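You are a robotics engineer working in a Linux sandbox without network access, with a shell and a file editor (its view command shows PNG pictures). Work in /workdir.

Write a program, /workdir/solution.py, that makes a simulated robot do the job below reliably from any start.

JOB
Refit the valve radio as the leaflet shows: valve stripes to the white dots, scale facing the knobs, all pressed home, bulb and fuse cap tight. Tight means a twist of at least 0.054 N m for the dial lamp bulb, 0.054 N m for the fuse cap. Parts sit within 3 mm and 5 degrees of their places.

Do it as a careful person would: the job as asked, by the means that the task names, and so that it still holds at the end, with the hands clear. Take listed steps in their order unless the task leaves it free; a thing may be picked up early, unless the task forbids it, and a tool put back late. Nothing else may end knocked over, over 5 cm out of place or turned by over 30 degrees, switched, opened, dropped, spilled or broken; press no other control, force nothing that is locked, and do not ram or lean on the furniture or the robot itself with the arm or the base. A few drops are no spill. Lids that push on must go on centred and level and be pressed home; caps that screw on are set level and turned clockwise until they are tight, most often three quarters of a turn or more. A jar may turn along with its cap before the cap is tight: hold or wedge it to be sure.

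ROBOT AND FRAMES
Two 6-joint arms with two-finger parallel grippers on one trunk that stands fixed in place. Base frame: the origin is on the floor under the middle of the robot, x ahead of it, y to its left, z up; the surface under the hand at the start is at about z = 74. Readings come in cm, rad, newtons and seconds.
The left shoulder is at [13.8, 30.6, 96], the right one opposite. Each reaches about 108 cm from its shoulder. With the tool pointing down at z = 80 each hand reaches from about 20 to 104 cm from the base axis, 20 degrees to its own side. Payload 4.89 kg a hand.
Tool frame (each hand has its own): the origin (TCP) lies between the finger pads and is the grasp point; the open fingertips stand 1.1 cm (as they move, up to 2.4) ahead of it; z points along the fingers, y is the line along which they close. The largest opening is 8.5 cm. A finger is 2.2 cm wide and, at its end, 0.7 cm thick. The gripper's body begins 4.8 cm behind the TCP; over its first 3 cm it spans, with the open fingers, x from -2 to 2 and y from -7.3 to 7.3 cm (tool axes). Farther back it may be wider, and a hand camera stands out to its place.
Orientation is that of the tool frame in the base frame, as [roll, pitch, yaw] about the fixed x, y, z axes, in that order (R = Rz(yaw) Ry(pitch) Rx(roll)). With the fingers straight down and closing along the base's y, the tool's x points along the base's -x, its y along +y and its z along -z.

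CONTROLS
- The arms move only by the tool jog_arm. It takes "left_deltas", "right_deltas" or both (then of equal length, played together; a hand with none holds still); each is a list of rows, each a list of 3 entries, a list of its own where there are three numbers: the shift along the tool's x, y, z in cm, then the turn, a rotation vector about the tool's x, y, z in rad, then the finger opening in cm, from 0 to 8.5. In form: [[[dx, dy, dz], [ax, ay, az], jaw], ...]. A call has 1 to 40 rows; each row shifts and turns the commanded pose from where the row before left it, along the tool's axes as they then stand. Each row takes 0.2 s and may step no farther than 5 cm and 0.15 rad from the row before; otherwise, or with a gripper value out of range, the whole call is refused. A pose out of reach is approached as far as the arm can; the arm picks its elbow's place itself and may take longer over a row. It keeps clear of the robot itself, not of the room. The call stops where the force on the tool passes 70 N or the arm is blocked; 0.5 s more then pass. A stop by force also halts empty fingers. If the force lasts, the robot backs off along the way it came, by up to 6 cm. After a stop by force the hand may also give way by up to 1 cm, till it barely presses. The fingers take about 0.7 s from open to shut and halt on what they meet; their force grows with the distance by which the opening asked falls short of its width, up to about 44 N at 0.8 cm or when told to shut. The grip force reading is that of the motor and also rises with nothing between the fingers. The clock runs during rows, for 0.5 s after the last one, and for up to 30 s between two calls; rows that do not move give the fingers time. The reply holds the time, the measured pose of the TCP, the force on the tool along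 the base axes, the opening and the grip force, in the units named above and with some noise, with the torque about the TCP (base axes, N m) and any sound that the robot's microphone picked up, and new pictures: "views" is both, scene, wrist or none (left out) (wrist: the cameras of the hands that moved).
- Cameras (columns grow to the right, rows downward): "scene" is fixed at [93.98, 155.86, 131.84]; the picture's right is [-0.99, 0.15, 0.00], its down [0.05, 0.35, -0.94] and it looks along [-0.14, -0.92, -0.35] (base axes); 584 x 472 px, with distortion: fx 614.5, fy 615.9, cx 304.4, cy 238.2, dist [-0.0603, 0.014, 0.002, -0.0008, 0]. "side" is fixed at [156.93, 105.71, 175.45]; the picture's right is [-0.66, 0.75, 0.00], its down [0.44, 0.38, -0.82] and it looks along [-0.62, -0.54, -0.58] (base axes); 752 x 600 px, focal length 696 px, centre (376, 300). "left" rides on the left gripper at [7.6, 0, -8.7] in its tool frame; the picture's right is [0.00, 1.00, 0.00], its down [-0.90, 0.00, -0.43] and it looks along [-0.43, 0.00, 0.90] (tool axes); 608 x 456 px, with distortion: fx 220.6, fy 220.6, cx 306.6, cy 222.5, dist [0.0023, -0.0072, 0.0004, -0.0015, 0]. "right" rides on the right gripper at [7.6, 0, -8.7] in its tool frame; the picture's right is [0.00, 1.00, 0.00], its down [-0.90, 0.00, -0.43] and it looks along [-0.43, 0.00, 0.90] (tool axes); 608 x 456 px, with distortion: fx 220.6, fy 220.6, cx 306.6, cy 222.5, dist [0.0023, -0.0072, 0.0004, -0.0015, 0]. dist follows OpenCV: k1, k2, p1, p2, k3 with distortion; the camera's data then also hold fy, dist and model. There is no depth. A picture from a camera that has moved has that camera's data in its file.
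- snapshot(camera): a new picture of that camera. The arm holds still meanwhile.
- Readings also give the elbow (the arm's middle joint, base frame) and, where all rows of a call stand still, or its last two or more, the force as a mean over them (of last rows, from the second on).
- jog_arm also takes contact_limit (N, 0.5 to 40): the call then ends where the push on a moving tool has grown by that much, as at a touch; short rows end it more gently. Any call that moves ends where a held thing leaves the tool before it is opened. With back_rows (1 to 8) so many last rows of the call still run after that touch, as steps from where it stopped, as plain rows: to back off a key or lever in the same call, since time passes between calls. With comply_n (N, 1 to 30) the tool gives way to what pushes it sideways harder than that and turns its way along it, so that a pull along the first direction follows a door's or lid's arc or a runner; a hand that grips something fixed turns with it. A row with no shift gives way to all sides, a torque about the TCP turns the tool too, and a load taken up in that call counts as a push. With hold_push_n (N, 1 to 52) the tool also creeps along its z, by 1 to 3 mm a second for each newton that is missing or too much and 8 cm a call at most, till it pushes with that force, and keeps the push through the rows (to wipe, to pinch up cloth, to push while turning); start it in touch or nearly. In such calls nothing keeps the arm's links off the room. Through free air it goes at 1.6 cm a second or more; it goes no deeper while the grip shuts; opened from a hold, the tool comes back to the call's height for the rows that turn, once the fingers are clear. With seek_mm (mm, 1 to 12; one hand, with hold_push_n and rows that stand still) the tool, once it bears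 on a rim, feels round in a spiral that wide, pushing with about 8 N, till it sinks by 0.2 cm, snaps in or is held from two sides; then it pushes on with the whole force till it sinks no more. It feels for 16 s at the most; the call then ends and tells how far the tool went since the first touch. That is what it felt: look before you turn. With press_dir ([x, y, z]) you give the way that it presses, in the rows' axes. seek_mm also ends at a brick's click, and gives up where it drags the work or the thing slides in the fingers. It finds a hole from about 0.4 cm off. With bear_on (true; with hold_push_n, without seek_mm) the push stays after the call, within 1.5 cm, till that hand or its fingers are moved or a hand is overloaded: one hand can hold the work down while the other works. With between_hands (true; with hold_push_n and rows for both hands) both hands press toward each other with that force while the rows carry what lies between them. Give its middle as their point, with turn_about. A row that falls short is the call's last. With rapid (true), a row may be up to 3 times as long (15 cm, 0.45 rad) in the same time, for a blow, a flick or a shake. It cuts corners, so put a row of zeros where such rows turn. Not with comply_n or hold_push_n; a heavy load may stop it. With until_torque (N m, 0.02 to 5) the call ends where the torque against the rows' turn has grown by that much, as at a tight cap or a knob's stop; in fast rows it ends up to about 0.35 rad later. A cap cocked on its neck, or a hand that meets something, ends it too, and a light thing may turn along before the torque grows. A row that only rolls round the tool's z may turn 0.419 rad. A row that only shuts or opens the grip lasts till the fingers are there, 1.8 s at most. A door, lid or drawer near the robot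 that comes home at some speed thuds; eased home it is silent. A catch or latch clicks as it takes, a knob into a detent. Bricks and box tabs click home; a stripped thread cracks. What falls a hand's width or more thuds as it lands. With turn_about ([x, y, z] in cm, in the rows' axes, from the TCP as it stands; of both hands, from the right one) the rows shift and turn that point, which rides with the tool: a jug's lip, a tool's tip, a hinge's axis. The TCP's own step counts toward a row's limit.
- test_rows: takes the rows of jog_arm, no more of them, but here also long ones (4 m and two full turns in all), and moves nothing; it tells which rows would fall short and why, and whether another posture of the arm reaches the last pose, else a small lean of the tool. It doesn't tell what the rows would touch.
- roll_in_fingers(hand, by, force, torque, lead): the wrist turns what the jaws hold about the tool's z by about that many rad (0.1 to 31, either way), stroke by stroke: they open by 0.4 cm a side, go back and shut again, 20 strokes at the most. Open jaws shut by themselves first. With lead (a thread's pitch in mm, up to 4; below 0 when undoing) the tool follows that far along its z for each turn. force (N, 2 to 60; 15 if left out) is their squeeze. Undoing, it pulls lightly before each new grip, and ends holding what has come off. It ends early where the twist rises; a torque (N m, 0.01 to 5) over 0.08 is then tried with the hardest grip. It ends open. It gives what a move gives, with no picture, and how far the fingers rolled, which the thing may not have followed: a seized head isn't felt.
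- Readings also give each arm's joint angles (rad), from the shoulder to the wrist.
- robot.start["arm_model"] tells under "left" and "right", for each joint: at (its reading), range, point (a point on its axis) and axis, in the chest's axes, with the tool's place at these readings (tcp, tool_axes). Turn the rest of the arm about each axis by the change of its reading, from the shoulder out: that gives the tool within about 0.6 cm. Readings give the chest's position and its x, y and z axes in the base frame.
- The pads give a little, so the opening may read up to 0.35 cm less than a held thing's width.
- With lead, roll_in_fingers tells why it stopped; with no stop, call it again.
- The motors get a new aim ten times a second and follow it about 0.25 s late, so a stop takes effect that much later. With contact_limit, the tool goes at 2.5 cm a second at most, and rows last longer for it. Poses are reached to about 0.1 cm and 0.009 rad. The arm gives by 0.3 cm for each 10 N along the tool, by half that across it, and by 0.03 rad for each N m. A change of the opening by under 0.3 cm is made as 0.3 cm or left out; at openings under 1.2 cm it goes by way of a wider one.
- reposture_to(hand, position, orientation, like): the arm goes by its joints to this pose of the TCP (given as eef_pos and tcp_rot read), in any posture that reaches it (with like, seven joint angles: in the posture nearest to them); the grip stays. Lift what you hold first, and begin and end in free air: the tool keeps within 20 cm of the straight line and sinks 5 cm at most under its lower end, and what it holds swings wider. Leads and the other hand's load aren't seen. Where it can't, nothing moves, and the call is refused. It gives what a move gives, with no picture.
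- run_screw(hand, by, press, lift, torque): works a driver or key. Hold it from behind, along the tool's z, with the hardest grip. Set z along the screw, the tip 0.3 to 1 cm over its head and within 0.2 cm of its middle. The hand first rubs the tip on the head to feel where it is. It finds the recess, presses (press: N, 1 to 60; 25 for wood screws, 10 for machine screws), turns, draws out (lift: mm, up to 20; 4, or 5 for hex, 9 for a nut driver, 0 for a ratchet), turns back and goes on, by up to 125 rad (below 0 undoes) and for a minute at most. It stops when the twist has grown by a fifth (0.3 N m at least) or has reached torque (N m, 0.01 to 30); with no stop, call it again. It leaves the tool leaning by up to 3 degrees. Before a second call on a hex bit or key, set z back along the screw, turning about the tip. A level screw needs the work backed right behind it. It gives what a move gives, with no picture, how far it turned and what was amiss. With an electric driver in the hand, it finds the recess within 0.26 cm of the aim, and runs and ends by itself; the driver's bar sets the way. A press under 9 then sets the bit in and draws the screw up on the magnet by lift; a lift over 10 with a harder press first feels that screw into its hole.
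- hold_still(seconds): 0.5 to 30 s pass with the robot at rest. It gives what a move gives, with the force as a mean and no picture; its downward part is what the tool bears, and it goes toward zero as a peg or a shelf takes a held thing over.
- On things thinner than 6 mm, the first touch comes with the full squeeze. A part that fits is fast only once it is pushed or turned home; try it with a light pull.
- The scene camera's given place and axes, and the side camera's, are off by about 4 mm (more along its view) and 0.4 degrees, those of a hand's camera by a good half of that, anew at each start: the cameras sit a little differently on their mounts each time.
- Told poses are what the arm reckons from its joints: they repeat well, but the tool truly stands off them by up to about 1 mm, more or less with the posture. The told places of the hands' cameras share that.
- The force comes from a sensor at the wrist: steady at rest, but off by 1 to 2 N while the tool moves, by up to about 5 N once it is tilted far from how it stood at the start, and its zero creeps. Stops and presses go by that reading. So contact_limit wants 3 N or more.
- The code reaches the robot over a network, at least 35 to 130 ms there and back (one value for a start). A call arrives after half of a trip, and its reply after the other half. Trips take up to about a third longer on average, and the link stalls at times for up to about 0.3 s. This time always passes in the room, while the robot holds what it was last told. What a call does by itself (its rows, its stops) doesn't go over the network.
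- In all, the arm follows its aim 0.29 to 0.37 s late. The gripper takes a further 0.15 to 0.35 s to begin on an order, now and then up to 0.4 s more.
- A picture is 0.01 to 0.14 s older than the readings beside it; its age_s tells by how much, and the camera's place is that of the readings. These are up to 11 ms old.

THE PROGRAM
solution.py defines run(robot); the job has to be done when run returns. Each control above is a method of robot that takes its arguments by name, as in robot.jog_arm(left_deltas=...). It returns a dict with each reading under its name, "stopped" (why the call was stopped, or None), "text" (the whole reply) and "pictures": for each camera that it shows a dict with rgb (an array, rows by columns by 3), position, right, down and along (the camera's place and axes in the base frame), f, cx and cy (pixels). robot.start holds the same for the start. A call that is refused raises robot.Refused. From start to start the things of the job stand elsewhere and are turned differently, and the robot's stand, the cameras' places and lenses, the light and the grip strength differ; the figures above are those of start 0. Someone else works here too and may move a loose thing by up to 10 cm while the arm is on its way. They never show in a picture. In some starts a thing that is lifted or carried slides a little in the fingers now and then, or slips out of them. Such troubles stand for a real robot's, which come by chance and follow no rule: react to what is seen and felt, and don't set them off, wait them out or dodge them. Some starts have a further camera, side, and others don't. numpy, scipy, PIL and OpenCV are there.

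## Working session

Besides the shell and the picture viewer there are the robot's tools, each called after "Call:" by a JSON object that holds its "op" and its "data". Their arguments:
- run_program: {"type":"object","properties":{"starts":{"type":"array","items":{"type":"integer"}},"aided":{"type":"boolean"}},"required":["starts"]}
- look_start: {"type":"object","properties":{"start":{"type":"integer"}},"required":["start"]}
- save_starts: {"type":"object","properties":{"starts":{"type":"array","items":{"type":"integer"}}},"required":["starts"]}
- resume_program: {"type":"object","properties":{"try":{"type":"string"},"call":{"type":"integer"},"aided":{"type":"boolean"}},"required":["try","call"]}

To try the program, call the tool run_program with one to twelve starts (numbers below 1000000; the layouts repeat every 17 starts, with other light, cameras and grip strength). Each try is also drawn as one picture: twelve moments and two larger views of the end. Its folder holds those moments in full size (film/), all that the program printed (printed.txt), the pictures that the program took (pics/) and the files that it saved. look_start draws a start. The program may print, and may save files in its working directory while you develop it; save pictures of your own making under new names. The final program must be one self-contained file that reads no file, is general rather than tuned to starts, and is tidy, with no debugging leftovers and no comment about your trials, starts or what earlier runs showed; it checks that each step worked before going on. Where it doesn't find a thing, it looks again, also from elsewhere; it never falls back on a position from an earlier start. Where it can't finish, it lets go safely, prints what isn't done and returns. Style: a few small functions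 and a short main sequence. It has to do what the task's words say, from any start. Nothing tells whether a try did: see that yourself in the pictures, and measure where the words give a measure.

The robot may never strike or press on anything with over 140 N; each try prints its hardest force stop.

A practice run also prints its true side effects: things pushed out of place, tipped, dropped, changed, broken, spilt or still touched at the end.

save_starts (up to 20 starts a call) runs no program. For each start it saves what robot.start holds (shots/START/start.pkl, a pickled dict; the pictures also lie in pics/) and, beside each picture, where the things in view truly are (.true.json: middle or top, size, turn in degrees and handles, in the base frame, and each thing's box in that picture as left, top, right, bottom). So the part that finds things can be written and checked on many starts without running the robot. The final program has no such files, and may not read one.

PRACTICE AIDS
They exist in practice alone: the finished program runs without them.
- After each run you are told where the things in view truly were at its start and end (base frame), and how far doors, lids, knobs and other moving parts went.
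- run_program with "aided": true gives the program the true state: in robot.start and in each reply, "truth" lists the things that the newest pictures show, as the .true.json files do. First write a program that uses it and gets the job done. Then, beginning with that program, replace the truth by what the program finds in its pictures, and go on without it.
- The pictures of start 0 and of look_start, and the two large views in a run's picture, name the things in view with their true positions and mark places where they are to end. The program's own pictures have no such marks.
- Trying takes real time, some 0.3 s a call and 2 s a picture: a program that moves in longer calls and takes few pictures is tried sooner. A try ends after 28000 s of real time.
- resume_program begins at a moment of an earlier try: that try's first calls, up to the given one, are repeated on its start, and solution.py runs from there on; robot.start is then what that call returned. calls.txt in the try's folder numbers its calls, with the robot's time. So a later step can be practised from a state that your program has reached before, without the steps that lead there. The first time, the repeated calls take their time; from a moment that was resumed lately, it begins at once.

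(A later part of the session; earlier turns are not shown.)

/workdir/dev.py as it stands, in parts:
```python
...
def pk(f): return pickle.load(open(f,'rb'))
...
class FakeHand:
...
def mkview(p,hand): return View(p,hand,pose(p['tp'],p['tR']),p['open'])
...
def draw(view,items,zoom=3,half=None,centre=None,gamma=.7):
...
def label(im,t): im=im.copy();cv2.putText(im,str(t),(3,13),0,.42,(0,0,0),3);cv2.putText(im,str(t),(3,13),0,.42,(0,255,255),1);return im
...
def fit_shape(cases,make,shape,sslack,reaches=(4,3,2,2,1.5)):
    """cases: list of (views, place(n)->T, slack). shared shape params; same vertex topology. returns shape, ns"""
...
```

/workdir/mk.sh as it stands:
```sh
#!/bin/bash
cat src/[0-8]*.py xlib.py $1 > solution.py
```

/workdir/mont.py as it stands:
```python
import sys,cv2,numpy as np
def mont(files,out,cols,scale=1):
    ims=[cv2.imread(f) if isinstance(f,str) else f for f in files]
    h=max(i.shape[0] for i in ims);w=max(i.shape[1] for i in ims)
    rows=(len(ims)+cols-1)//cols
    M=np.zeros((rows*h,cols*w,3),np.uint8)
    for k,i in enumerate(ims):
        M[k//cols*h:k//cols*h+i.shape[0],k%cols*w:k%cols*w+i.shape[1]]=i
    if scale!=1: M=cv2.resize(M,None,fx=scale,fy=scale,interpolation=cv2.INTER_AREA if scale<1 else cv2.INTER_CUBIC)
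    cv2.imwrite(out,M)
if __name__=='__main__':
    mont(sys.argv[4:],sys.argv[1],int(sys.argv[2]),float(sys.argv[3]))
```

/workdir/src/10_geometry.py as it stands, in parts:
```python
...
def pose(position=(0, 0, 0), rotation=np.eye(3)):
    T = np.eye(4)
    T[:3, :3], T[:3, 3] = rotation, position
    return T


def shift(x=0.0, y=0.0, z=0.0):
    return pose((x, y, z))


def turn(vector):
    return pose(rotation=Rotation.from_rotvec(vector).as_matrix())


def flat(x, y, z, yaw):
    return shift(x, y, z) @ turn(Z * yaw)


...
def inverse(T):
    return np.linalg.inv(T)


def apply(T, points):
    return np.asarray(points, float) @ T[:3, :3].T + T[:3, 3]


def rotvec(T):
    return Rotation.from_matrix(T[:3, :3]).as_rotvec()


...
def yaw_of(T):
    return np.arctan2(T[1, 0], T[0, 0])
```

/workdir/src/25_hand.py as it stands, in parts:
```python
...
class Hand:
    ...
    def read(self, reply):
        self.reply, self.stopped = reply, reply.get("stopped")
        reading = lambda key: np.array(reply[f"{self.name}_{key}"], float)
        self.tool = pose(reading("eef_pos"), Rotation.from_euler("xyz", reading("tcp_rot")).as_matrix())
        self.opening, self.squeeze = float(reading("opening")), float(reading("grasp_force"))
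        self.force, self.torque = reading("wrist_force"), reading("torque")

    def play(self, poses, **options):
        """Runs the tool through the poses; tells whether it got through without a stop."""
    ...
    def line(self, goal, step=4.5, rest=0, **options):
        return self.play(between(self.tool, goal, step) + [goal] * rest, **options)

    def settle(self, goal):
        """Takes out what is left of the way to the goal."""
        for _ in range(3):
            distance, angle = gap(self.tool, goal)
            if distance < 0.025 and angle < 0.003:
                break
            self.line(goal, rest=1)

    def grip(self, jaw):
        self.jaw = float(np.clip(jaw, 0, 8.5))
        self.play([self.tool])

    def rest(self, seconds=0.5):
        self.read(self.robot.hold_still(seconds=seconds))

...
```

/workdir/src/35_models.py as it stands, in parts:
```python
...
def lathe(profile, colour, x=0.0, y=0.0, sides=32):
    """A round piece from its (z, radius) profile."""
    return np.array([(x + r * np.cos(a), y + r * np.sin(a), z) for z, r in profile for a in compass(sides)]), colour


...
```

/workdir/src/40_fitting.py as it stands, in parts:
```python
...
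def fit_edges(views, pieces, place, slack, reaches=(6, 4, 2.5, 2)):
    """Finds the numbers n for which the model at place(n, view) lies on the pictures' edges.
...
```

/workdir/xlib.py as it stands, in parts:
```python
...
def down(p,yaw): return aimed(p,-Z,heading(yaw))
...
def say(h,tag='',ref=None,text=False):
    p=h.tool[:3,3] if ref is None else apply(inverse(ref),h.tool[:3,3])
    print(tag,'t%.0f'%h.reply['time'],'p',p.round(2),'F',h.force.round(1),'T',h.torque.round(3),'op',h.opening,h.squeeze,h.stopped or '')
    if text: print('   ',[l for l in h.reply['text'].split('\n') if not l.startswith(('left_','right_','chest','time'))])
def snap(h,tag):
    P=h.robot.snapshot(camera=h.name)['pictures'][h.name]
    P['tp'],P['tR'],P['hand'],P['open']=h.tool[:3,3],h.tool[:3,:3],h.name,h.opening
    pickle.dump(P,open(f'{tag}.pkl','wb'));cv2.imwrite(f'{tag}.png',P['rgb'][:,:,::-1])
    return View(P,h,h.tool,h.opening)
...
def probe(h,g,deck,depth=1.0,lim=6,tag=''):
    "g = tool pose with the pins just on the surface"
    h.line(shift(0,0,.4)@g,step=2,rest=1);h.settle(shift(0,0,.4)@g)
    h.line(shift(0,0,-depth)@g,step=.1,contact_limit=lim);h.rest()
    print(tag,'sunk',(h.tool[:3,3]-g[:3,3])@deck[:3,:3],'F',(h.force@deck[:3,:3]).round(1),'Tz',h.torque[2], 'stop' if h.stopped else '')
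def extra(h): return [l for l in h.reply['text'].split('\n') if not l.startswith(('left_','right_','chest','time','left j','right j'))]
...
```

```bash
cd /workdir && R=runs/010_start12; sed 's/the commanded pose.*//; s/.stops so far[^,]*, the hardest at 77 N.,//' $R/printed.txt | cut -c1-230 | head -64; python mont.py v/a.png 4 .6 $R/bulb{0,1,2,2b,2c,2d,3}.png $R/fuse{1,2,3}.png $R/fcap{1,2,3}.png $R/knob{1,2,3}.png
```

```text
calib [-0.021  0.032 -0.001 -0.064  0.085  0.112 -0.005  0.004  0.002] 0.9575581395348837
deck [73.379 28.532 78.6  ] -135.0410846392526 {'name': 'radio chassis', 'centre': [73.4, 28.5, 78.8], 'size': [35.0, 22.5, 9.6], 'yaw': -135.0, 'tilt': 0, 'foot_top_z': [74.0, 83.6]}
pre t25 p [66.14 45.98 76.92] F [-11.8   3.8  31.7] T [-0.9  -3.8   0.19] op 3.0 0.1 
grip t27 p [66.13 45.98 76.95] F [-11.5   2.3  33. ] T [-0.82 -3.96 -0.01] op 1.32 43.7 
(array([[0.41 , 0.659, 2.02 , 3.341, 2.023, 0.507]]), array([ True]))
bulb touch t40 p [17.05  4.05  4.89] F [ 0.4 -1.5  1.8] T [0.25 0.12 0.2 ] op 1.32 44.1 stopped in row 7 (left hand): the force on the tool changed by as much as was asked; 
[15.059  5.114  2.076]
regrip t54 p [14.96  5.09  5.21] F [-1.4  0.3  0. ] T [-0.02  0.01 -0.01] op 1.29 43.4 
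bulb turn 1.60 t56 p [14.98  5.27  5.15] F [ 1.7 -1.5  4.3] T [ 0.1   0.14 -0.02] op 1.29 43.5 
    []
bulb turn 1.60 t65 p [15.01  5.22  4.89] F [-2.9 -1.4  4.4] T [-0.14  0.01  0.02] op 1.29 43.5 
    []
bulb turn 0.02 t72 p [15.02  5.13  4.8 ] F [ 0.1  0.2 -0.2] T [-0.06  0.03 -0.02] op 1.29 43.7 stopped in row 2 (left hand): the torque grew by the amount asked; 
    ['stopped in row 2 (left hand): the torque grew by the amount asked; 
fuse grip t87 p [41.62 16.62 79.27] F [-0.3  0.4 -0.3] T [-0.08 -0.04  0.  ] op 0.59 42.2 
fuse lifted t90 p [41.55 16.62 91.16] F [ 0.1 -0.1 -0.8] T [ 0.02 -0.01 -0.02] op 0.59 42.9 
fuse touch t104 p [-13.97  -8.     4.66] F [ 0.1 -0.1  1.4] T [-0.02  0.05  0.  ] op 0.59 42.6 stopped in row 25 (left hand): the force on the tool changed by as much as was asked; 
   TRUE mains fuse [-13.99  -8.03   1.8 ] [0.6, 0.6, 3.2] yaw 0 tilt 0
fcap grip t118 p [38.9  22.31 79.08] F [0.3 0.2 0.5] T [-0.05  0.03 -0.01] op 2.21 43.7 
fcap lifted t120 p [38.85 22.23 91.14] F [ 0.   0.4 -0.8] T [-0.06  0.01 -0.03] op 2.21 44.3 
fcap touch t134 p [-13.97  -8.     4.8 ] F [-1.2 -1.8  0. ] T [-0.09  0.   -0.02] op 2.21 43.7 stopped in row 20 (left hand): the force on the tool changed by as much as was asked; 
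fcap turn 1.60 t136 p [-13.95  -8.03   4.61] F [-1.3 -3.4  3.9] T [-0.02  0.04  0.  ] op 2.21 43.8 
    []
fcap turn 1.60 t146 p [-13.94  -7.93   4.33] F [-1.7 -1.8  4.4] T [-0.1   0.07  0.  ] op 2.21 43.8 
    []
fcap turn 1.60 t155 p [-13.94  -7.93   4.09] F [-2.3 -2.4  3.6] T [-0.11 -0.08  0.01] op 2.21 43.9 
    []
fcap turn 1.60 t164 p [-13.94  -7.87   3.88] F [ 0.2 -5.8  3.9] T [-0.07  0.08 -0.01] op 2.21 43.8 
    []
fcap turn 1.61 t172 p [-13.93  -7.92   3.66] F [-1.7 -3.3  4. ] T [-0.1   0.05  0.  ] op 2.15 44.3 
    []
fcap turn 1.60 t181 p [-13.93  -7.91   3.41] F [ 1.3 -2.6  3.9] T [-0.16  0.09  0.02] op 2.11 44.2 
    []
fcap turn 1.60 t190 p [-13.93  -7.91   3.21] F [ 1.8 -3.8  3.5] T [-0.1   0.03 -0.01] op 2.11 44.0 
    []
fcap turn 1.61 t198 p [-13.94  -7.92   2.96] F [-1.9 -3.5  4. ] T [-0.03  0.04  0.01] op 2.11 43.5 
    []
   TRUE mains fuse [-13.99  -8.03   1.8 ] [0.6, 0.6, 3.2] yaw 0 tilt 0
knob grip t218 p [53.23 13.32 80.56] F [-0.9  1.6  5. ] T [-0.2  -0.07 -0.01] op 0.0 31.5 
knob lifted t220 p [52.61 13.44 90.82] F [-0.4 -0.3 -0.7] T [ 0.02 -0.05 -0.02] op 0.0 31.3 
knob hover t228 p [ 6.49 -8.2   4.49] F [ 0.1  0.1 -0.1] T [-0.04  0.02  0.  ] op 0.0 31.8 
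knob seek t245 p [ 6.55 -7.91  4.09] F [0.5 3.4 7.8] T [ 0.02 -0.08 -0.02] op 0.0 31.6 
    ['the left tool went since the first touch: [0.16, -0.24, 0.0]', 'stops so far: 2, the hardest at 77 N']
   TRUE control knob [25.25 -3.83 -1.5 ] [3.0, 3.0, 1.8] yaw 3 tilt 0
can grip t259 p [57.46  9.53 81.96] F [-0.2  0.3 -0.5] T [-0.06 -0.02 -0.01] op 3.96 42.9 
can lifted t261 p [57.31  9.6  94.  ] F [ 0.2  0.  -1. ] T [-0.02  0.02 -0.01] op 3.96 43.3 
can hover t268 p [12.96 -1.28  6.97] F [ 0.2  0.5 -0.6] T [-0.09  0.02 -0.02] op 3.96 43.1 
can seek t279 p [13.22 -1.21  5.64] F [-4.5  0.5  1.3] T [-0.26 -0.16  0.01] op 3.96 42.7 stopped in row 5 (left hand): it sank and bears again, or is held from two sides; 
    ['the left tool went since the first touch: [-0.05, -0.14, -0.22]', 'heard: snap',  'stopped in row 5 (left hand): it sank and bears again, or is held from two sides; 
   TRUE round screening can [13.02 -1.23  3.4 ] [4.0, 4.0, 6.7] yaw -1 tilt 0
   TRUE round screening can [30.98  2.46  0.9 ] [4.0, 4.0, 6.7] yaw 3 tilt 0
scale grip t293 p [41.16  8.66 85.55] F [ 0.7  0.  -0.3] T [0.   0.05 0.  ] op 0.4 40.6 
scale lifted t296 p [41.17  8.71 99.48] F [-0.1 -0.2 -1.9] T [ 0.02 -0.02 -0.03] op 0.4 39.6 
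scale hover t304 p [ 2.94 10.01 13.96] F [ 0.4  0.3 -1.5] T [-0.07  0.05 -0.02] op 0.4 40.6 
scale seek t310 p [ 3.22 10.06 11.46] F [-0.4 -0.8  0.6] T [0.08 0.01 0.02] op 0.4 40.6 stopped in row 5 (left hand): it sank and bears again, or is held from two sides; 
    ['the left tool went since the first touch: [-0.13, -0.16, -2.2]',  'stopped in row 5 (left hand): it sank and bears again, or is held from two sides; 
   TRUE tuning scale [ 2.26 10.08  7.3 ] [19.8, 0.4, 10.0] yaw 0 tilt 14
plug grip t325 p [92.26 61.62 78.76] F [ 0.2  0.4 -0.1] T [-0.05  0.03 -0.01] op 2.81 43.7 
plug lifted t327 p [92.29 61.64 90.77] F [ 0.4  0.7 -0.9] T [-0.14  0.04 -0.01] op 2.81 43.5 
plug hover t338 p [-7.45 -7.98  4.02] F [ 0.4  0.  -0.4] T [-0.05  0.06 -0.01] op 2.81 43.7 
plug seek t342 p [-7.41 -7.96  2.36] F [-0.5  1.2  2.7] T [-0.15 -0.02 -0.01] op 2.81 44.2 stopped in row 5 (left hand): it sank and bears again, or is held from two sides; 
    ['the left tool went since the first touch: [-0.01, -0.02, -0.89]', 'heard: snap',  'stopped in row 5 (left hand): it sank and bears again, or is held from two sides; 
   TRUE voltage plug [-7.48 -8.03  0.5 ] [2.0, 2.8, 3.5] yaw 270 tilt 0
det grip t375 p [82.89 52.8  80.81] F [ 0.5  0.5 -0.9] T [-0.08  0.06 -0.02] op 2.67 43.8 
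```

View /workdir/v/a.png

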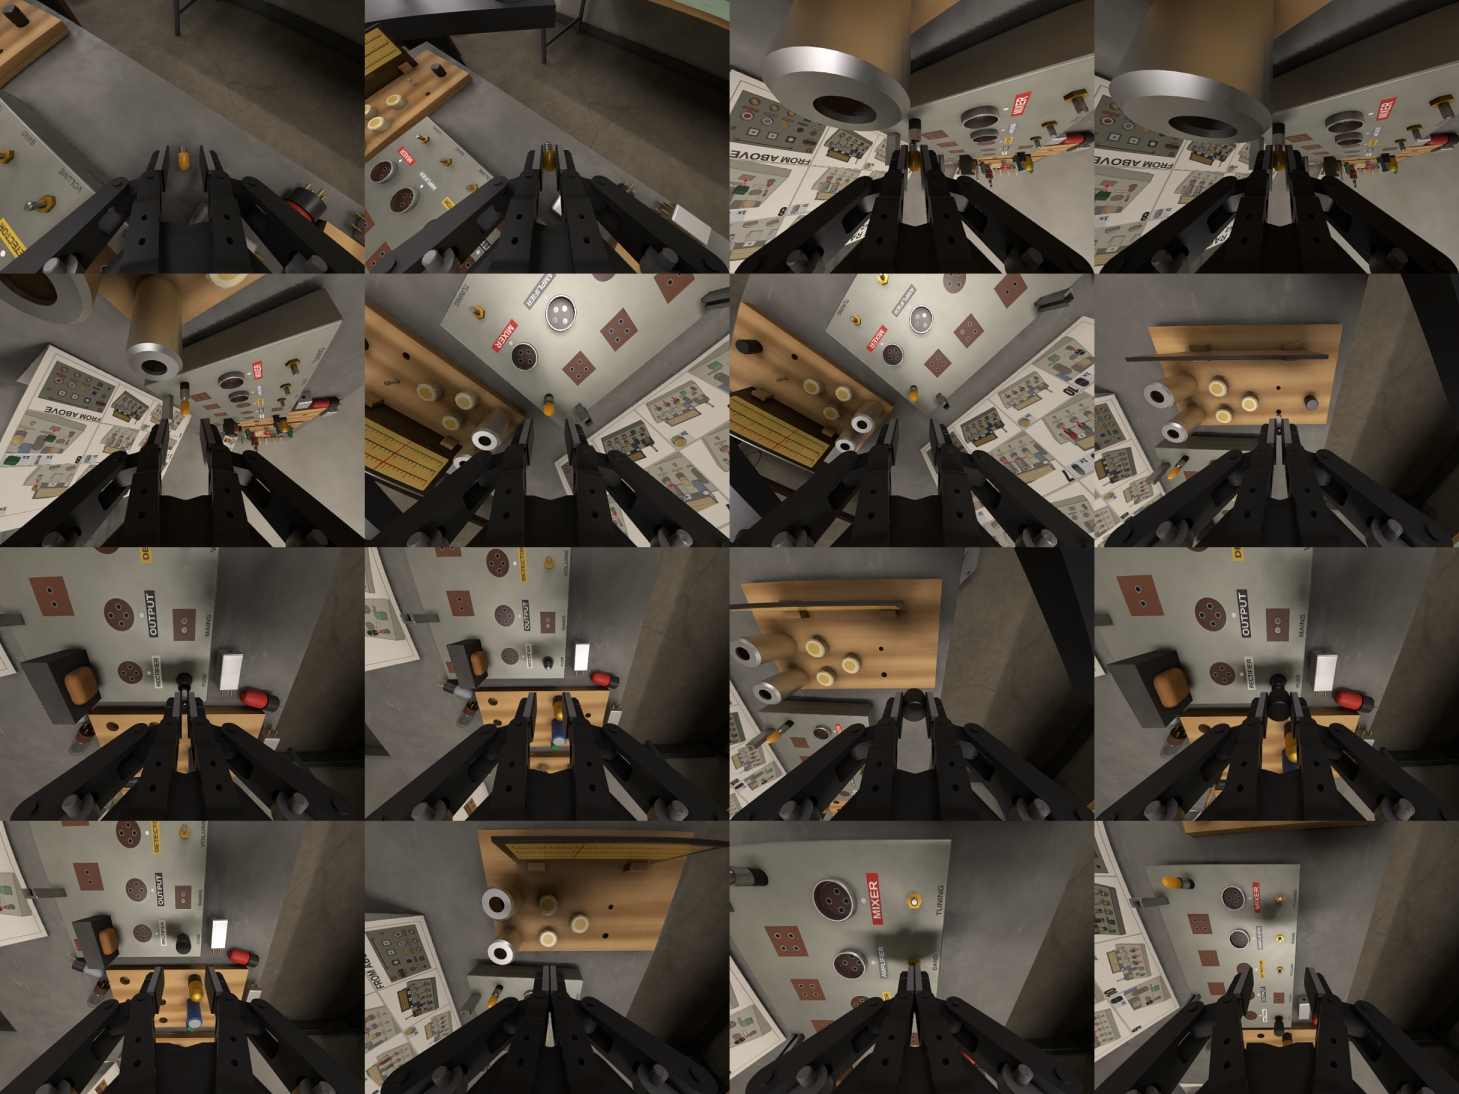

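```bash
cd /workdir && python - <<'EOF'
from dev import *
R='runs/010_start12/';h=FakeHand();deck=flat(73.379,28.532,78.6,np.radians(-135.04))
ims=[]
for f in sorted(glob.glob(R+'det_look?.pkl')): ims.append(label(draw(mkview(pk(f),h),[],3,60,(82.9,52.8,78)),f[-9:]))
v=mkview(pk(R+'det1.pkl'),h);ims.append(draw(v,[],3,60,apply(v.tool,(0,0,2))))
for f,p in [('fcap2',(-14,-8,3)),('fcap3',(-14,-8,3)),('fuse3',(-14,-8,3)),('plug2',(-14,-8,3)),('bulb2c',(15,5.2,3)),('bulb2d',(15,5.2,3)),('bulb3',(15,5.2,3)),('can2',(15,5.2,3))]:
    ims.append(label(draw(mkview(pk(R+f+'.pkl'),h),[],4,45,apply(deck,p)),f))
mont(ims,'v/a.png',4)
mont([R+'scale1.png',R+'scale2.png',R+'scale3.png',R+'can3.png'],'v/b.png',2)
EOF
```

```text
(no output)
```

View /workdir/v/a.png

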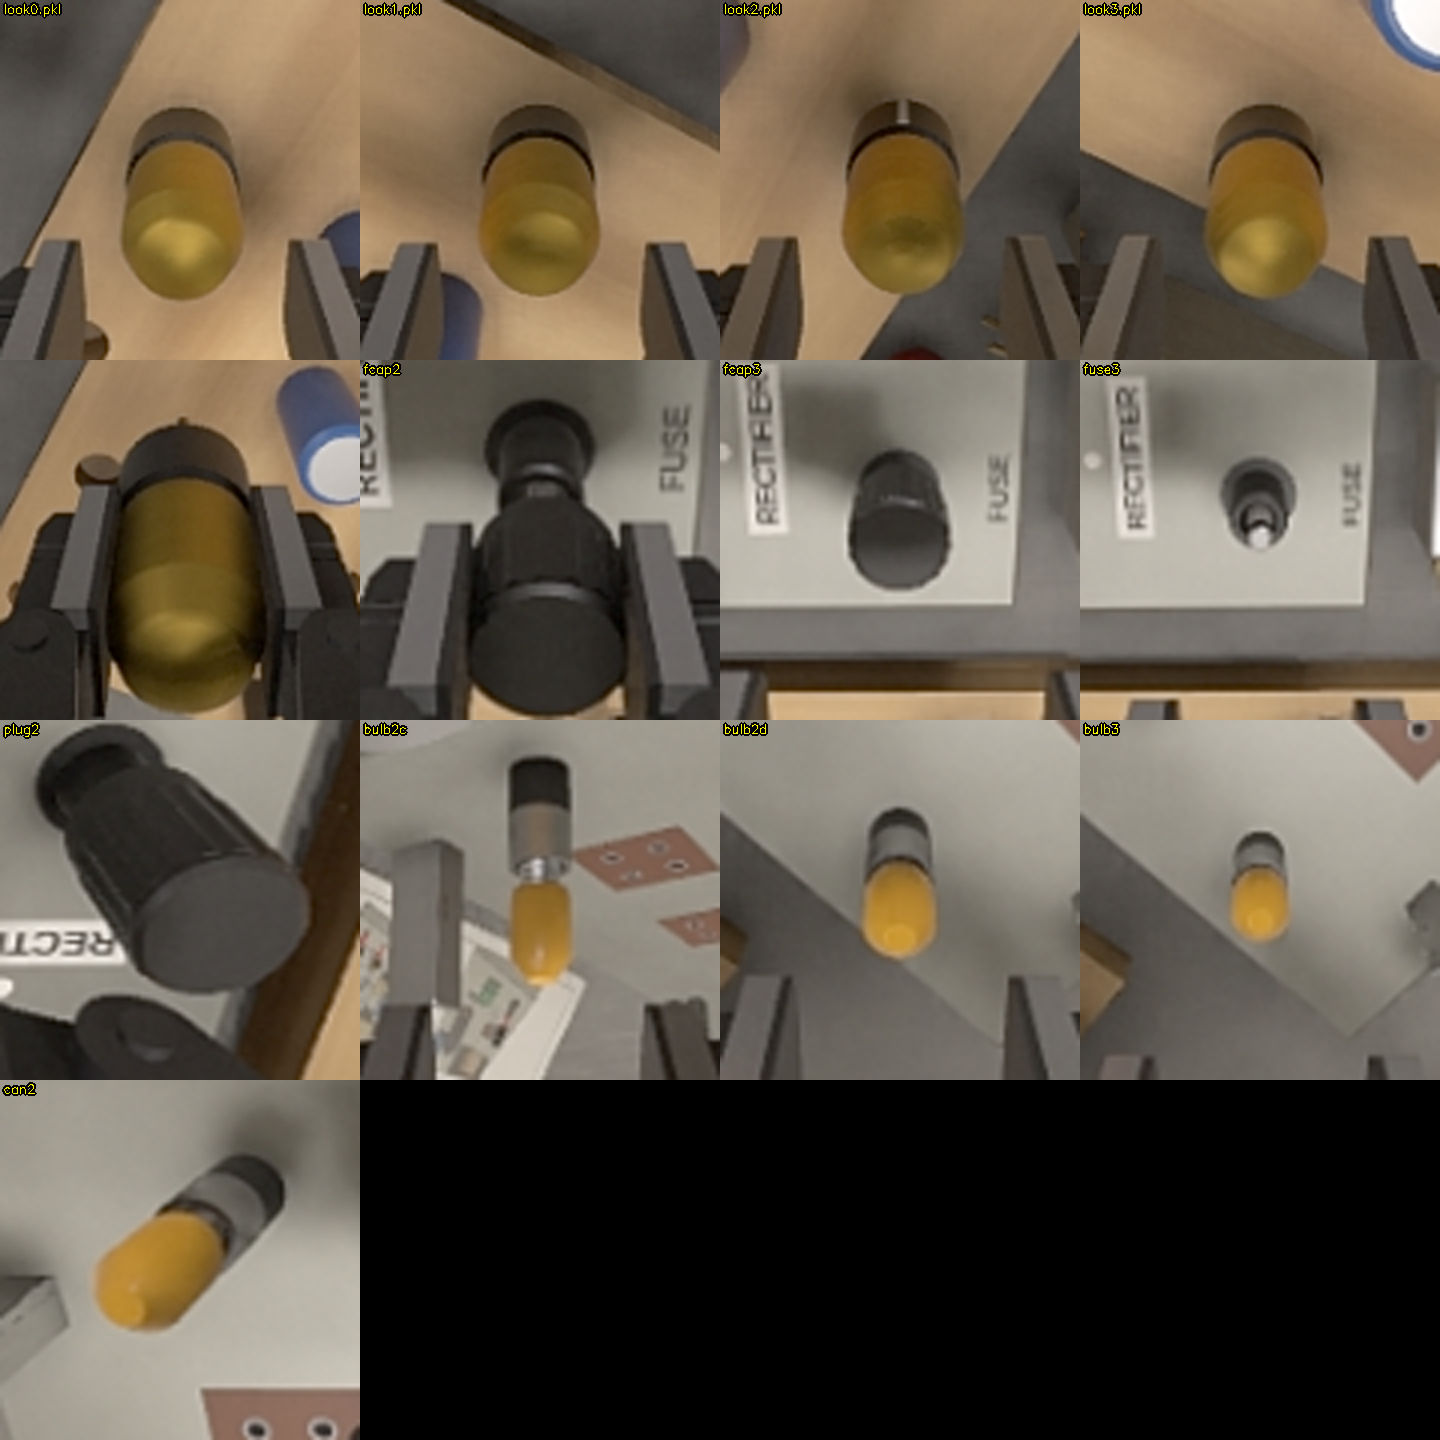

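View /workdir/v/b.png

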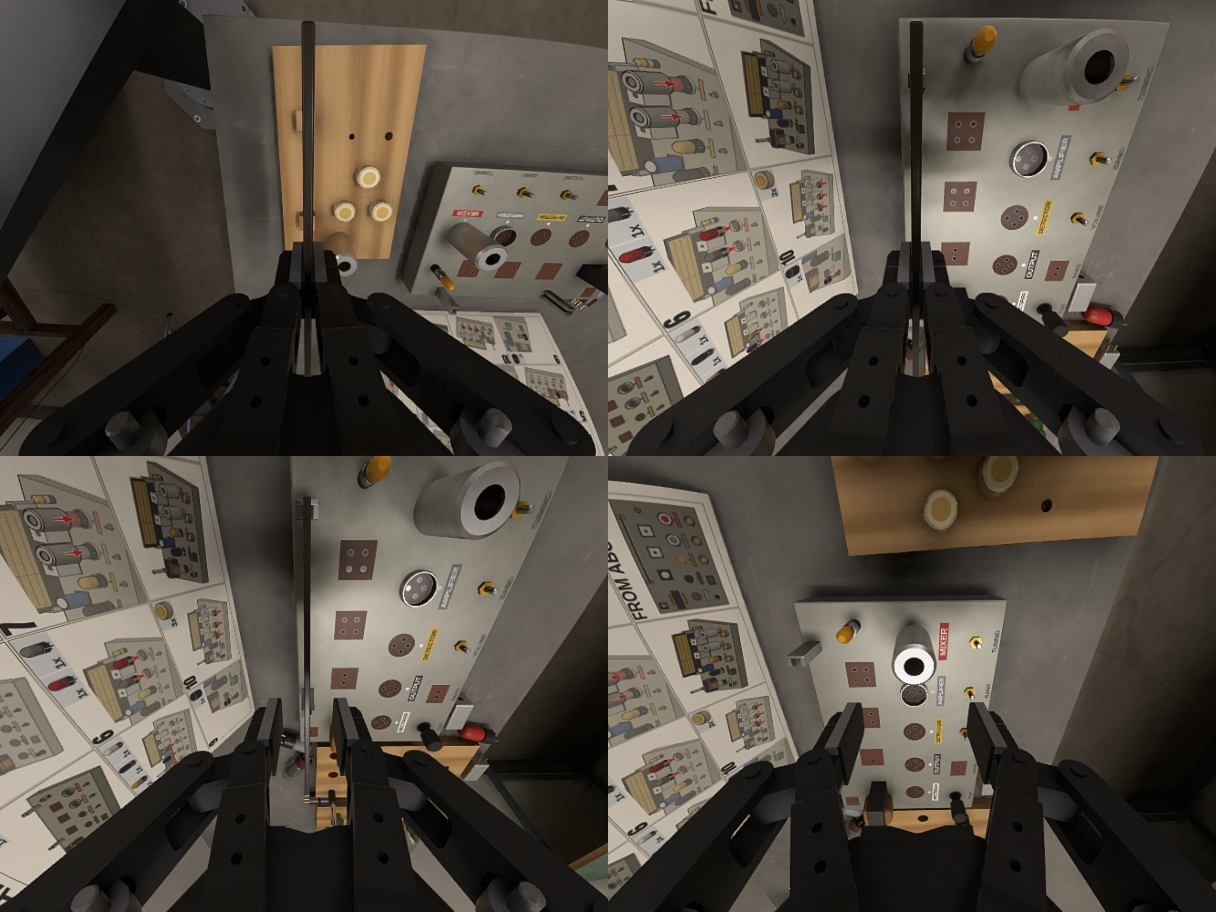

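```bash
cd /workdir && python - <<'EOF'
from dev import *
R='runs/010_start12/';h=FakeHand();deck=flat(73.379,28.532,78.6,np.radians(-135.04));h.mount=shift(-.064,.085,.112)@turn([-.005,.004,.002])
L=lambda *f:[mkview(pk(R+x+'.pkl'),h) for x in f]
tray=flat(41.2,8.7,76.2,np.radians(228))
make=lambda s:[lathe([(0,s[0]),(s[1]-.1,s[0]),(s[1],s[0]-.1)],'s')]
V1=L('fcap0','fuse0','fuse1');V2=L('fcap3','plug2','plug3','det2')
p1=lambda n:tray@shift(-8.5+n[0],-10.8+n[1],0);p2=lambda n:deck@shift(-14+n[0],-8+n[1],1.4+n[2])
s,ns=fit_shape([(V1,p1,(1,1)),(V2,p2,(.1,.1,1))],make,[1.08,2.5],[.3]*2,(6,5,4,4,3,3,2,2,2,2));print(s,ns)
ims=[draw(v,[(make(s),p1(ns[0]))],4,40,apply(p1(ns[0]),(0,0,1))) for v in V1]+[draw(v,[(make(s),p2(ns[1]))],4,40,apply(p2(ns[1]),(0,0,1))) for v in V2]
bulb=[lathe([(.955,.564),(2.41,.644),(2.865,.242)],'o')]
for V in L('bulb2c','bulb2d'),L('bulb3','can2','can3','scale2'):
    pl=lambda n,v=None:deck@shift(15+n[0],5.2+n[1],1.7+n[2])
    n,sh=fit_edges(V,bulb,pl,(.2,.2,1),(8,6,4,3,2));print(n,sh)
h2=FakeHand()
for f in sorted(glob.glob('runs/003_start0/s*.pkl')):
    v=mkview(pk(f),h2);d0=flat(77,25,78.6,np.radians(-135))
ims+=[draw(v,[],4,40,apply(deck,(12.8,10,3))) for v in L('can2','can3','bulb2c','bulb2d')]+[draw(v,[],4,40,apply(deck,(-6.8,10,3))) for v in [mkview(pk('runs/007_start12/cap4.pkl'),h)]]
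mont(ims,'v/a.png',4)
EOF
grep -n . runs/010_start12/calls.txt | sed -n '30,45p;175,192p' | cut -d: -f2 | tr '\n' ';'
```

```text
[1.114 2.366] [array([-0.169, -0.25 ]), array([ 0.004, -0.03 ,  0.105])]
[-0.003  0.01   0.299] 0.9245283018867925
[-0.029  0.02   0.072] 0.8440366972477065
30 47.3 s snapshot;31 49.4 s jog_arm;32 50.5 s jog_arm;33 51.7 s jog_arm;34 52.8 s jog_arm;35 54.1 s jog_arm;36 56.4 s jog_arm;37 58.0 s jog_arm;38 61.1 s jog_arm;39 62.6 s jog_arm;40 64.9 s jog_arm;41 66.7 s jog_arm;42 69.8 s jog_arm;43 71.1 s jog_arm;44 72.0 s jog_arm;45 73.4 s jog_arm;175 303.6 s snapshot;176 310.4 s jog_arm;177 311.8 s jog_arm;178 313.1 s jog_arm;179 313.2 s snapshot;180 316.5 s jog_arm;181 317.9 s jog_arm;182 318.0 s snapshot;183 319.3 s jog_arm;184 320.4 s jog_arm;185 321.6 s jog_arm;186 322.7 s jog_arm;187 324.8 s jog_arm;188 327.2 s jog_arm;189 327.3 s snapshot;190 332.4 s jog_arm;191 334.4 s jog_arm;192 335.5 s jog_arm;
```

View /workdir/v/a.png

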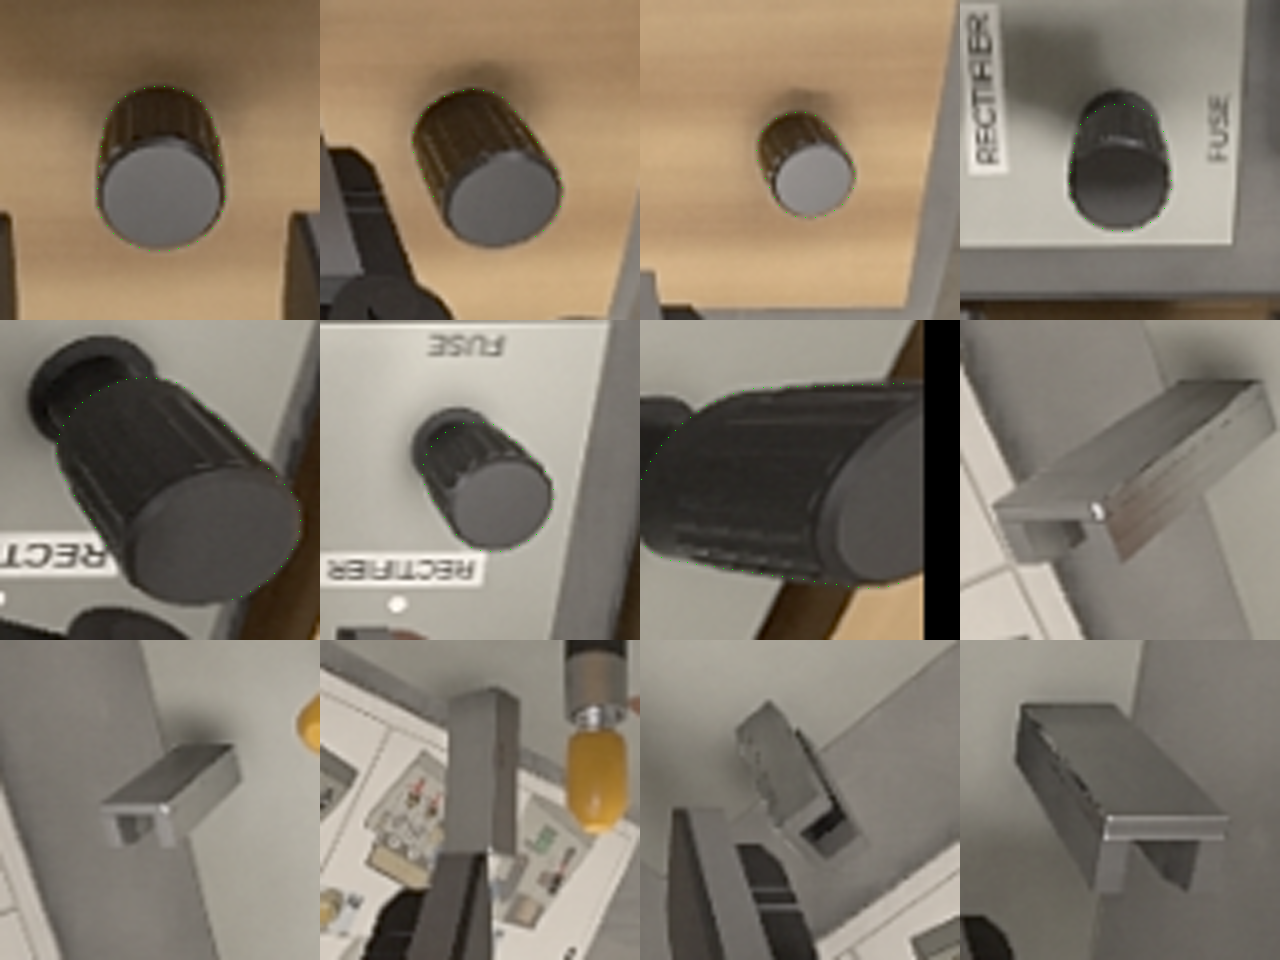

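```bash
cd /workdir && awk '$2>128 && $2<140' runs/010_start12/calls.txt | tr '\n' ';'; cat > ex4.py <<'EOF'
def run(robot):
    h=Hand(robot,'left');deck=flat(73.379,28.532,78.6,np.radians(-135.04));t=robot.start['time'];h.jaw=0
    if t<200:
        tot=0;z0=h.tool[2,3]
        for k in range(14):
            a=h.tool;o=[]
            for i in range(4):
                h.play([h.tool@turn(Z*.2*i) for i in (1,2,2,2)],hold_push_n=4)
                o.append('%.3f'%h.torque[2]+('!'+str(extra(h)) if extra(h) else ''))
                if abs(h.torque[2])>.12:break
            tot+=rotvec(inverse(a)@h.tool)[2]
            print('tot %.2f'%tot,'dz %.2f'%(h.tool[2,3]-a[2,3]),o,h.force.round(1))
            if abs(h.torque[2])>.12:break
            h.grip(h.opening+1);h.line(pose([*a[:2,3],z0],a[:3,:3]),rest=1);h.grip(0)
        h.rest(2);say(h,'held');h.grip(3.5);h.rest(1);say(h,'open');h.line(shift(0,0,5)@h.tool,rest=1);snap(h,'end')
    else:
        dy=yaw_of(deck)
        G=lambda x,y,a:down(apply(deck,(3+x,10+y,4.5+9.35)),dy+np.radians(a))
        for x,y,a in [(0,0,0),(.1,0,0),(.2,0,0),(.3,0,0),(.4,0,0),(-.1,0,0),(.15,.1,0),(.15,-.1,0),(.15,.2,0),(.15,-.2,0),(.15,0,1),(.15,0,-1)]:
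            probe(h,G(x,y,a),deck,tag=str((x,y,a)),lim=3,depth=1.5);print('      T',h.torque@deck[:3,:3])
            h.line(shift(0,0,2)@h.tool,step=.5)
        snap(h,'end')
EOF
./mk.sh ex4.py
```

```text
82 128.8 s jog_arm;83 128.9 s snapshot;84 133.5 s jog_arm;85 136.1 s jog_arm;86 137.8 s jog_arm;
```

Call:
{"op": "resume_program", "data": {"try": "010_start12", "call": 35, "aided": true}}

```text
start 12: the program ran to its end; ended at 116 s after 36 calls; force stops 0; side effects: none; picture: runs/011_start12/film.png
truly, at the start (base frame, cm): radio chassis middle [73.4, 28.5, 78.8], turned -135.0 degrees; mains fuse middle [41.6, 16.6, 76.4], turned -132.0 degrees; tuning scale middle [41.2, 8.7, 81.2], turned 138.0 degrees; rectifier valve middle [102.2, 40.1, 75.5], turned -172.0 degrees; output valve middle [107.4, 53.1, 75.5], turned -45.0 degrees; detector valve middle [82.9, 52.8, 78.7], turned 164.0 degrees; amplifier valve middle [97.2, 34.7, 75.4], turned 26.0 degrees; mixer valve middle [72.3, 57.0, 75.4], turned -141.0 degrees; square coil can middle [73.3, 49.0, 75.5], turned 46.0 degrees; square coil can middle [76.7, 66.0, 75.5], turned -137.0 degrees; smoothing capacitor middle [87.7, 57.3, 78.6], turned -45.0 degrees; voltage plug middle [92.3, 61.6, 76.8], turned -72.0 degrees; telescopic aerial middle [102.7, 51.1, 80.1], turned -45.0 degrees; round screening can middle [57.4, 9.6, 79.5], turned -132.0 degrees; round screening can middle [53.2, 4.9, 79.5], turned -132.0 degrees; control knob middle [52.7, 13.4, 77.1], turned -132.0 degrees
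truly, at the end (base frame, cm): radio chassis middle [72.9, 28.7, 78.8], turned -137.0 degrees; tuning scale middle [41.2, 8.7, 81.2], turned 138.0 degrees; rectifier valve middle [102.2, 40.1, 75.5], turned -172.0 degrees; output valve middle [107.4, 53.1, 75.5], turned -45.0 degrees; detector valve middle [82.9, 52.8, 78.7], turned 164.0 degrees; amplifier valve middle [97.2, 34.7, 75.4], turned 26.0 degrees; mixer valve middle [72.3, 57.0, 75.4], turned -141.0 degrees; square coil can middle [73.3, 49.0, 75.5], turned 46.0 degrees; square coil can middle [76.7, 66.0, 75.5], turned -137.0 degrees; smoothing capacitor middle [87.7, 57.3, 78.6], turned -45.0 degrees; voltage plug middle [92.3, 61.6, 76.8], turned -72.0 degrees; telescopic aerial middle [102.7, 51.1, 80.1], turned -45.0 degrees; round screening can middle [57.4, 9.6, 79.5], turned -132.0 degrees; round screening can middle [53.2, 4.9, 79.5], turned -132.0 degrees; control knob middle [52.7, 13.4, 77.1], turned -132.0 degrees; control knob middle [49.1, 9.3, 77.1], turned -132.0 degrees
tot 1.60 dz -0.02 ['0.000', '0.000', '-0.010', '-0.010'] [ 1.8 -1.   3.6]
tot 3.20 dz -0.06 ['0.010', '0.010', '0.000', '0.010'] [ 4.9 -3.7  3.2]
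tot 4.80 dz -0.04 ['0.010', '0.030', '0.000', '-0.010'] [10.8 -7.1  3.4]
tot 6.40 dz -0.06 ['0.120', '0.080', '0.050', '0.060'] [ 11.6 -10.6   2.9]
tot 7.60 dz -0.07 ['0.010', '0.090', '0.140'] [ 10.4 -12.9   4.2]
held t112 p [66.24 14.96 83.4 ] F [ 10.  -12.5   4.5] T [-0.45 -0.22  0.13] op 1.29 43.5 
open t115 p [66.25 14.94 83.4 ] F [-0.4  1.1 -0.5] T [-0.2  -0.04 -0.01] op 3.53 0.1
```

Call:
{"op": "resume_program", "data": {"try": "010_start12", "call": 175, "aided": true}}

```text
start 12: the program ran to its end; ended at 430 s after 85 calls; force stops 2, the hardest at 77 N; side effects: wireless scale is still touched; picture: runs/012_start12/film.png
truly, at the start (base frame, cm): radio chassis middle [73.4, 28.5, 78.8], turned -135.0 degrees; mains fuse middle [41.6, 16.6, 76.4], turned -132.0 degrees; tuning scale middle [41.2, 8.7, 81.2], turned 138.0 degrees; rectifier valve middle [102.2, 40.1, 75.5], turned -172.0 degrees; output valve middle [107.4, 53.1, 75.5], turned -45.0 degrees; detector valve middle [82.9, 52.8, 78.7], turned 164.0 degrees; amplifier valve middle [97.2, 34.7, 75.4], turned 26.0 degrees; mixer valve middle [72.3, 57.0, 75.4], turned -141.0 degrees; square coil can middle [73.3, 49.0, 75.5], turned 46.0 degrees; square coil can middle [76.7, 66.0, 75.5], turned -137.0 degrees; smoothing capacitor middle [87.7, 57.3, 78.6], turned -45.0 degrees; voltage plug middle [92.3, 61.6, 76.8], turned -72.0 degrees; telescopic aerial middle [102.7, 51.1, 80.1], turned -45.0 degrees; round screening can middle [57.4, 9.6, 79.5], turned -132.0 degrees; round screening can middle [53.2, 4.9, 79.5], turned -132.0 degrees; control knob middle [52.7, 13.4, 77.1], turned -132.0 degrees
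truly, at the end (base frame, cm): radio chassis middle [73.4, 28.5, 78.8], turned -135.0 degrees; tuning scale middle [78.3, 19.2, 90.0], turned -136.0 degrees; rectifier valve middle [102.2, 40.1, 75.5], turned -172.0 degrees; output valve middle [107.4, 53.1, 75.5], turned -45.0 degrees; detector valve middle [82.9, 52.8, 78.7], turned 164.0 degrees; amplifier valve middle [97.2, 34.7, 75.4], turned 26.0 degrees; mixer valve middle [72.3, 57.0, 75.4], turned -141.0 degrees; square coil can middle [73.3, 49.0, 75.5], turned 46.0 degrees; square coil can middle [76.7, 66.0, 75.5], turned -137.0 degrees; smoothing capacitor middle [87.7, 57.3, 78.6], turned -45.0 degrees; voltage plug middle [92.3, 61.6, 76.8], turned -72.0 degrees; telescopic aerial middle [102.7, 51.1, 80.1], turned -45.0 degrees; round screening can middle [63.3, 20.2, 82.0], turned -136.0 degrees; round screening can middle [53.2, 4.9, 79.5], turned -132.0 degrees; control knob middle [52.8, 13.4, 77.1], turned -132.0 degrees; control knob middle [49.1, 9.3, 77.1], turned -132.0 degrees
(0, 0, 0) sunk [-0.079 -0.011 -0.04 ] F [-0.4  0.3 -0.9] Tz -0.03 
      T [-0.007 -0.064 -0.03 ]
(0.1, 0, 0) sunk [-0.059 -0.004 -1.5  ] F [ 0.1 -0.1 -0.8] Tz 0.0 
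      T [0.042 0.    0.   ]
(0.2, 0, 0) sunk [-0.031 -0.033 -1.6  ] F [-0.3 -0.3 -0.7] Tz 0.04 
      T [ 0.035 -0.064  0.04 ]
(0.3, 0, 0) sunk [-0.096  0.003 -1.38 ] F [-0.3 -0.  -0.6] Tz -0.02 
      T [ 0.028 -0.057 -0.02 ]
(0.4, 0, 0) sunk [-0.005  0.081  0.03 ] F [-0.4  0.2 -1.1] Tz -0.03 
      T [-0.014 -0.071 -0.03 ]
(-0.1, 0, 0) sunk [ 0.056  0.038 -0.12 ] F [-0.6 -0.1 -0.8] Tz -0.01 
      T [-0.014 -0.085 -0.01 ]
(0.15, 0.1, 0) sunk [-0.059 -0.041 -1.48 ] F [-0.8 -0.7 -0.8] Tz -0.01 
      T [-0.064 -0.12  -0.01 ]
(0.15, -0.1, 0) sunk [ 0.012  0.103 -1.55 ] F [-0.4 -0.1 -1.1] Tz -0.03 
      T [ 0.042 -0.057 -0.03 ]
(0.15, 0.2, 0) sunk [ 0.026 -0.013 -0.06 ] F [-0.5 -0.4  0.2] Tz 0.0 
      T [ 0.043 -0.156  0.   ]
(0.15, -0.2, 0) sunk [ 0.019  0.068 -0.49 ] F [-0.6  2.8 -0.6] Tz 0.03 
      T [ 0.113 -0.198  0.03 ]
(0.15, 0, 1) sunk [-0.003 -0.025 -0.44 ] F [-0.3 -0.1 -2. ] Tz -0.26 
      T [ 0.    -0.113 -0.26 ]
(0.15, 0, -1) sunk [ 0.04   0.045 -0.1  ] F [-0.1 -0.4 -0.2] Tz -0.03 
      T [ 0.057  0.    -0.03 ]
```

```bash
cd /workdir
cat > ex4.py <<'EOF'
def run(robot):
    h=Hand(robot,'left');deck=flat(73.379,28.532,78.6,np.radians(-135.04));t=robot.start['time'];h.jaw=0
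    say(h,'begin',deck)
    if t>100:
        h.play([h.tool]*5,hold_push_n=4);say(h,'push',deck)
        h.grip(3.5);say(h,'open',deck);snap(h,'c0')
        h.settle(down(apply(deck,(-14,-8,4.6)),yaw_of(h.tool)));say(h,'centred',deck)
    for k in range(4):
        h.read(robot.roll_in_fingers(hand='left',by=8,force=20,torque=.07,lead=2));say(h,'roll',deck);print('    ',extra(h))
        if h.stopped or 'twist' in h.reply['text']:break
    h.jaw=h.opening;h.rest();say(h,'open',deck);h.grip(0);h.rest();say(h,'shut',deck)
    for i in range(12):
        h.play([h.tool@turn(Z*.06*i) for i in (1,1,1,1)]);print('%.3f'%h.torque[2],h.force.round(0),extra(h) or '',end=' ')
        if abs(h.torque[2])>.15:break
    h.grip(3.5);h.rest(1);say(h,'open');h.line(shift(0,0,5)@h.tool,rest=1);snap(h,'end')
EOF
./mk.sh ex4.py
```

```text
(no output)
```

Call:
{"op": "resume_program", "data": {"try": "010_start12", "call": 35}}

```text
start 12: the program ran to its end; ended at 162 s after 14 calls; force stops 0; side effects: none; picture: runs/013_start12/film.png
truly, at the start (base frame, cm): radio chassis middle [73.4, 28.5, 78.8], turned -135.0 degrees; mains fuse middle [41.6, 16.6, 76.4], turned -132.0 degrees; tuning scale middle [41.2, 8.7, 81.2], turned 138.0 degrees; rectifier valve middle [102.2, 40.1, 75.5], turned -172.0 degrees; output valve middle [107.4, 53.1, 75.5], turned -45.0 degrees; detector valve middle [82.9, 52.8, 78.7], turned 164.0 degrees; amplifier valve middle [97.2, 34.7, 75.4], turned 26.0 degrees; mixer valve middle [72.3, 57.0, 75.4], turned -141.0 degrees; square coil can middle [73.3, 49.0, 75.5], turned 46.0 degrees; square coil can middle [76.7, 66.0, 75.5], turned -137.0 degrees; smoothing capacitor middle [87.7, 57.3, 78.6], turned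 -45.0 degrees; voltage plug middle [92.3, 61.6, 76.8], turned -72.0 degrees; telescopic aerial middle [102.7, 51.1, 80.1], turned -45.0 degrees; round screening can middle [57.4, 9.6, 79.5], turned -132.0 degrees; round screening can middle [53.2, 4.9, 79.5], turned -132.0 degrees; control knob middle [52.7, 13.4, 77.1], turned -132.0 degrees
truly, at the end (base frame, cm): radio chassis middle [73.4, 28.5, 78.8], turned -135.0 degrees; tuning scale middle [41.2, 8.7, 81.2], turned 138.0 degrees; rectifier valve middle [102.2, 40.1, 75.5], turned -172.0 degrees; output valve middle [107.4, 53.1, 75.5], turned -45.0 degrees; detector valve middle [82.9, 52.8, 78.7], turned 164.0 degrees; amplifier valve middle [97.2, 34.7, 75.4], turned 26.0 degrees; mixer valve middle [72.3, 57.0, 75.4], turned -141.0 degrees; square coil can middle [73.3, 49.0, 75.5], turned 46.0 degrees; square coil can middle [76.7, 66.0, 75.5], turned -137.0 degrees; smoothing capacitor middle [87.7, 57.3, 78.6], turned -45.0 degrees; voltage plug middle [92.3, 61.6, 76.8], turned -72.0 degrees; telescopic aerial middle [102.7, 51.1, 80.1], turned -45.0 degrees; round screening can middle [57.4, 9.6, 79.5], turned -132.0 degrees; round screening can middle [53.2, 4.9, 79.5], turned -132.0 degrees; control knob middle [52.7, 13.4, 77.1], turned -132.0 degrees; control knob middle [49.1, 9.3, 77.1], turned -132.0 degrees
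begin t54 p [14.99  5.1   5.2 ] F [-1.4  0.3  0. ] T [-0.02  0.01 -0.01] op 1.29 44.1 
roll t92 p [15.08  5.13  5.07] F [ 0.4  0.  -0.4] T [-0.01  0.05 -0.02] op 1.95 0.1 
     ['fingers rolled: 7.994', 'strokes: 4']
roll t123 p [15.07  5.15  4.89] F [ 0.   0.4 -0.4] T [-0.04  0.   -0.01] op 1.95 0.1 
     ['fingers rolled: 7.994', 'strokes: 4']
roll t148 p [15.04  5.24  4.82] F [0.  0.5 0. ] T [-0.11  0.   -0.02] op 1.95 0.0 the twist at the wrist rose to the torque asked for
     ['fingers rolled: 2.426', 'strokes: 3', 'stopped: the twist at the wrist rose to the torque asked for']
open t149 p [15.04  5.24  4.82] F [-0.1  0.3  0. ] T [-0.07 -0.01 -0.02] op 1.95 0.0 
shut t151 p [15.04  5.24  4.82] F [-0.1  0.1 -0.2] T [-0.03 -0.01 -0.03] op 1.29 44.1 
0.080 [ 0.  0. -0.]  0.120 [-0. -0. -0.]  0.140 [-0. -1. -1.]  0.160 [ 0. -0. -0.]  open t160 p [66.43 14.18 83.42] F [ 0.1  0.1 -0.1] T [-0.02  0.01 -0.02] op 3.56 0.0
```

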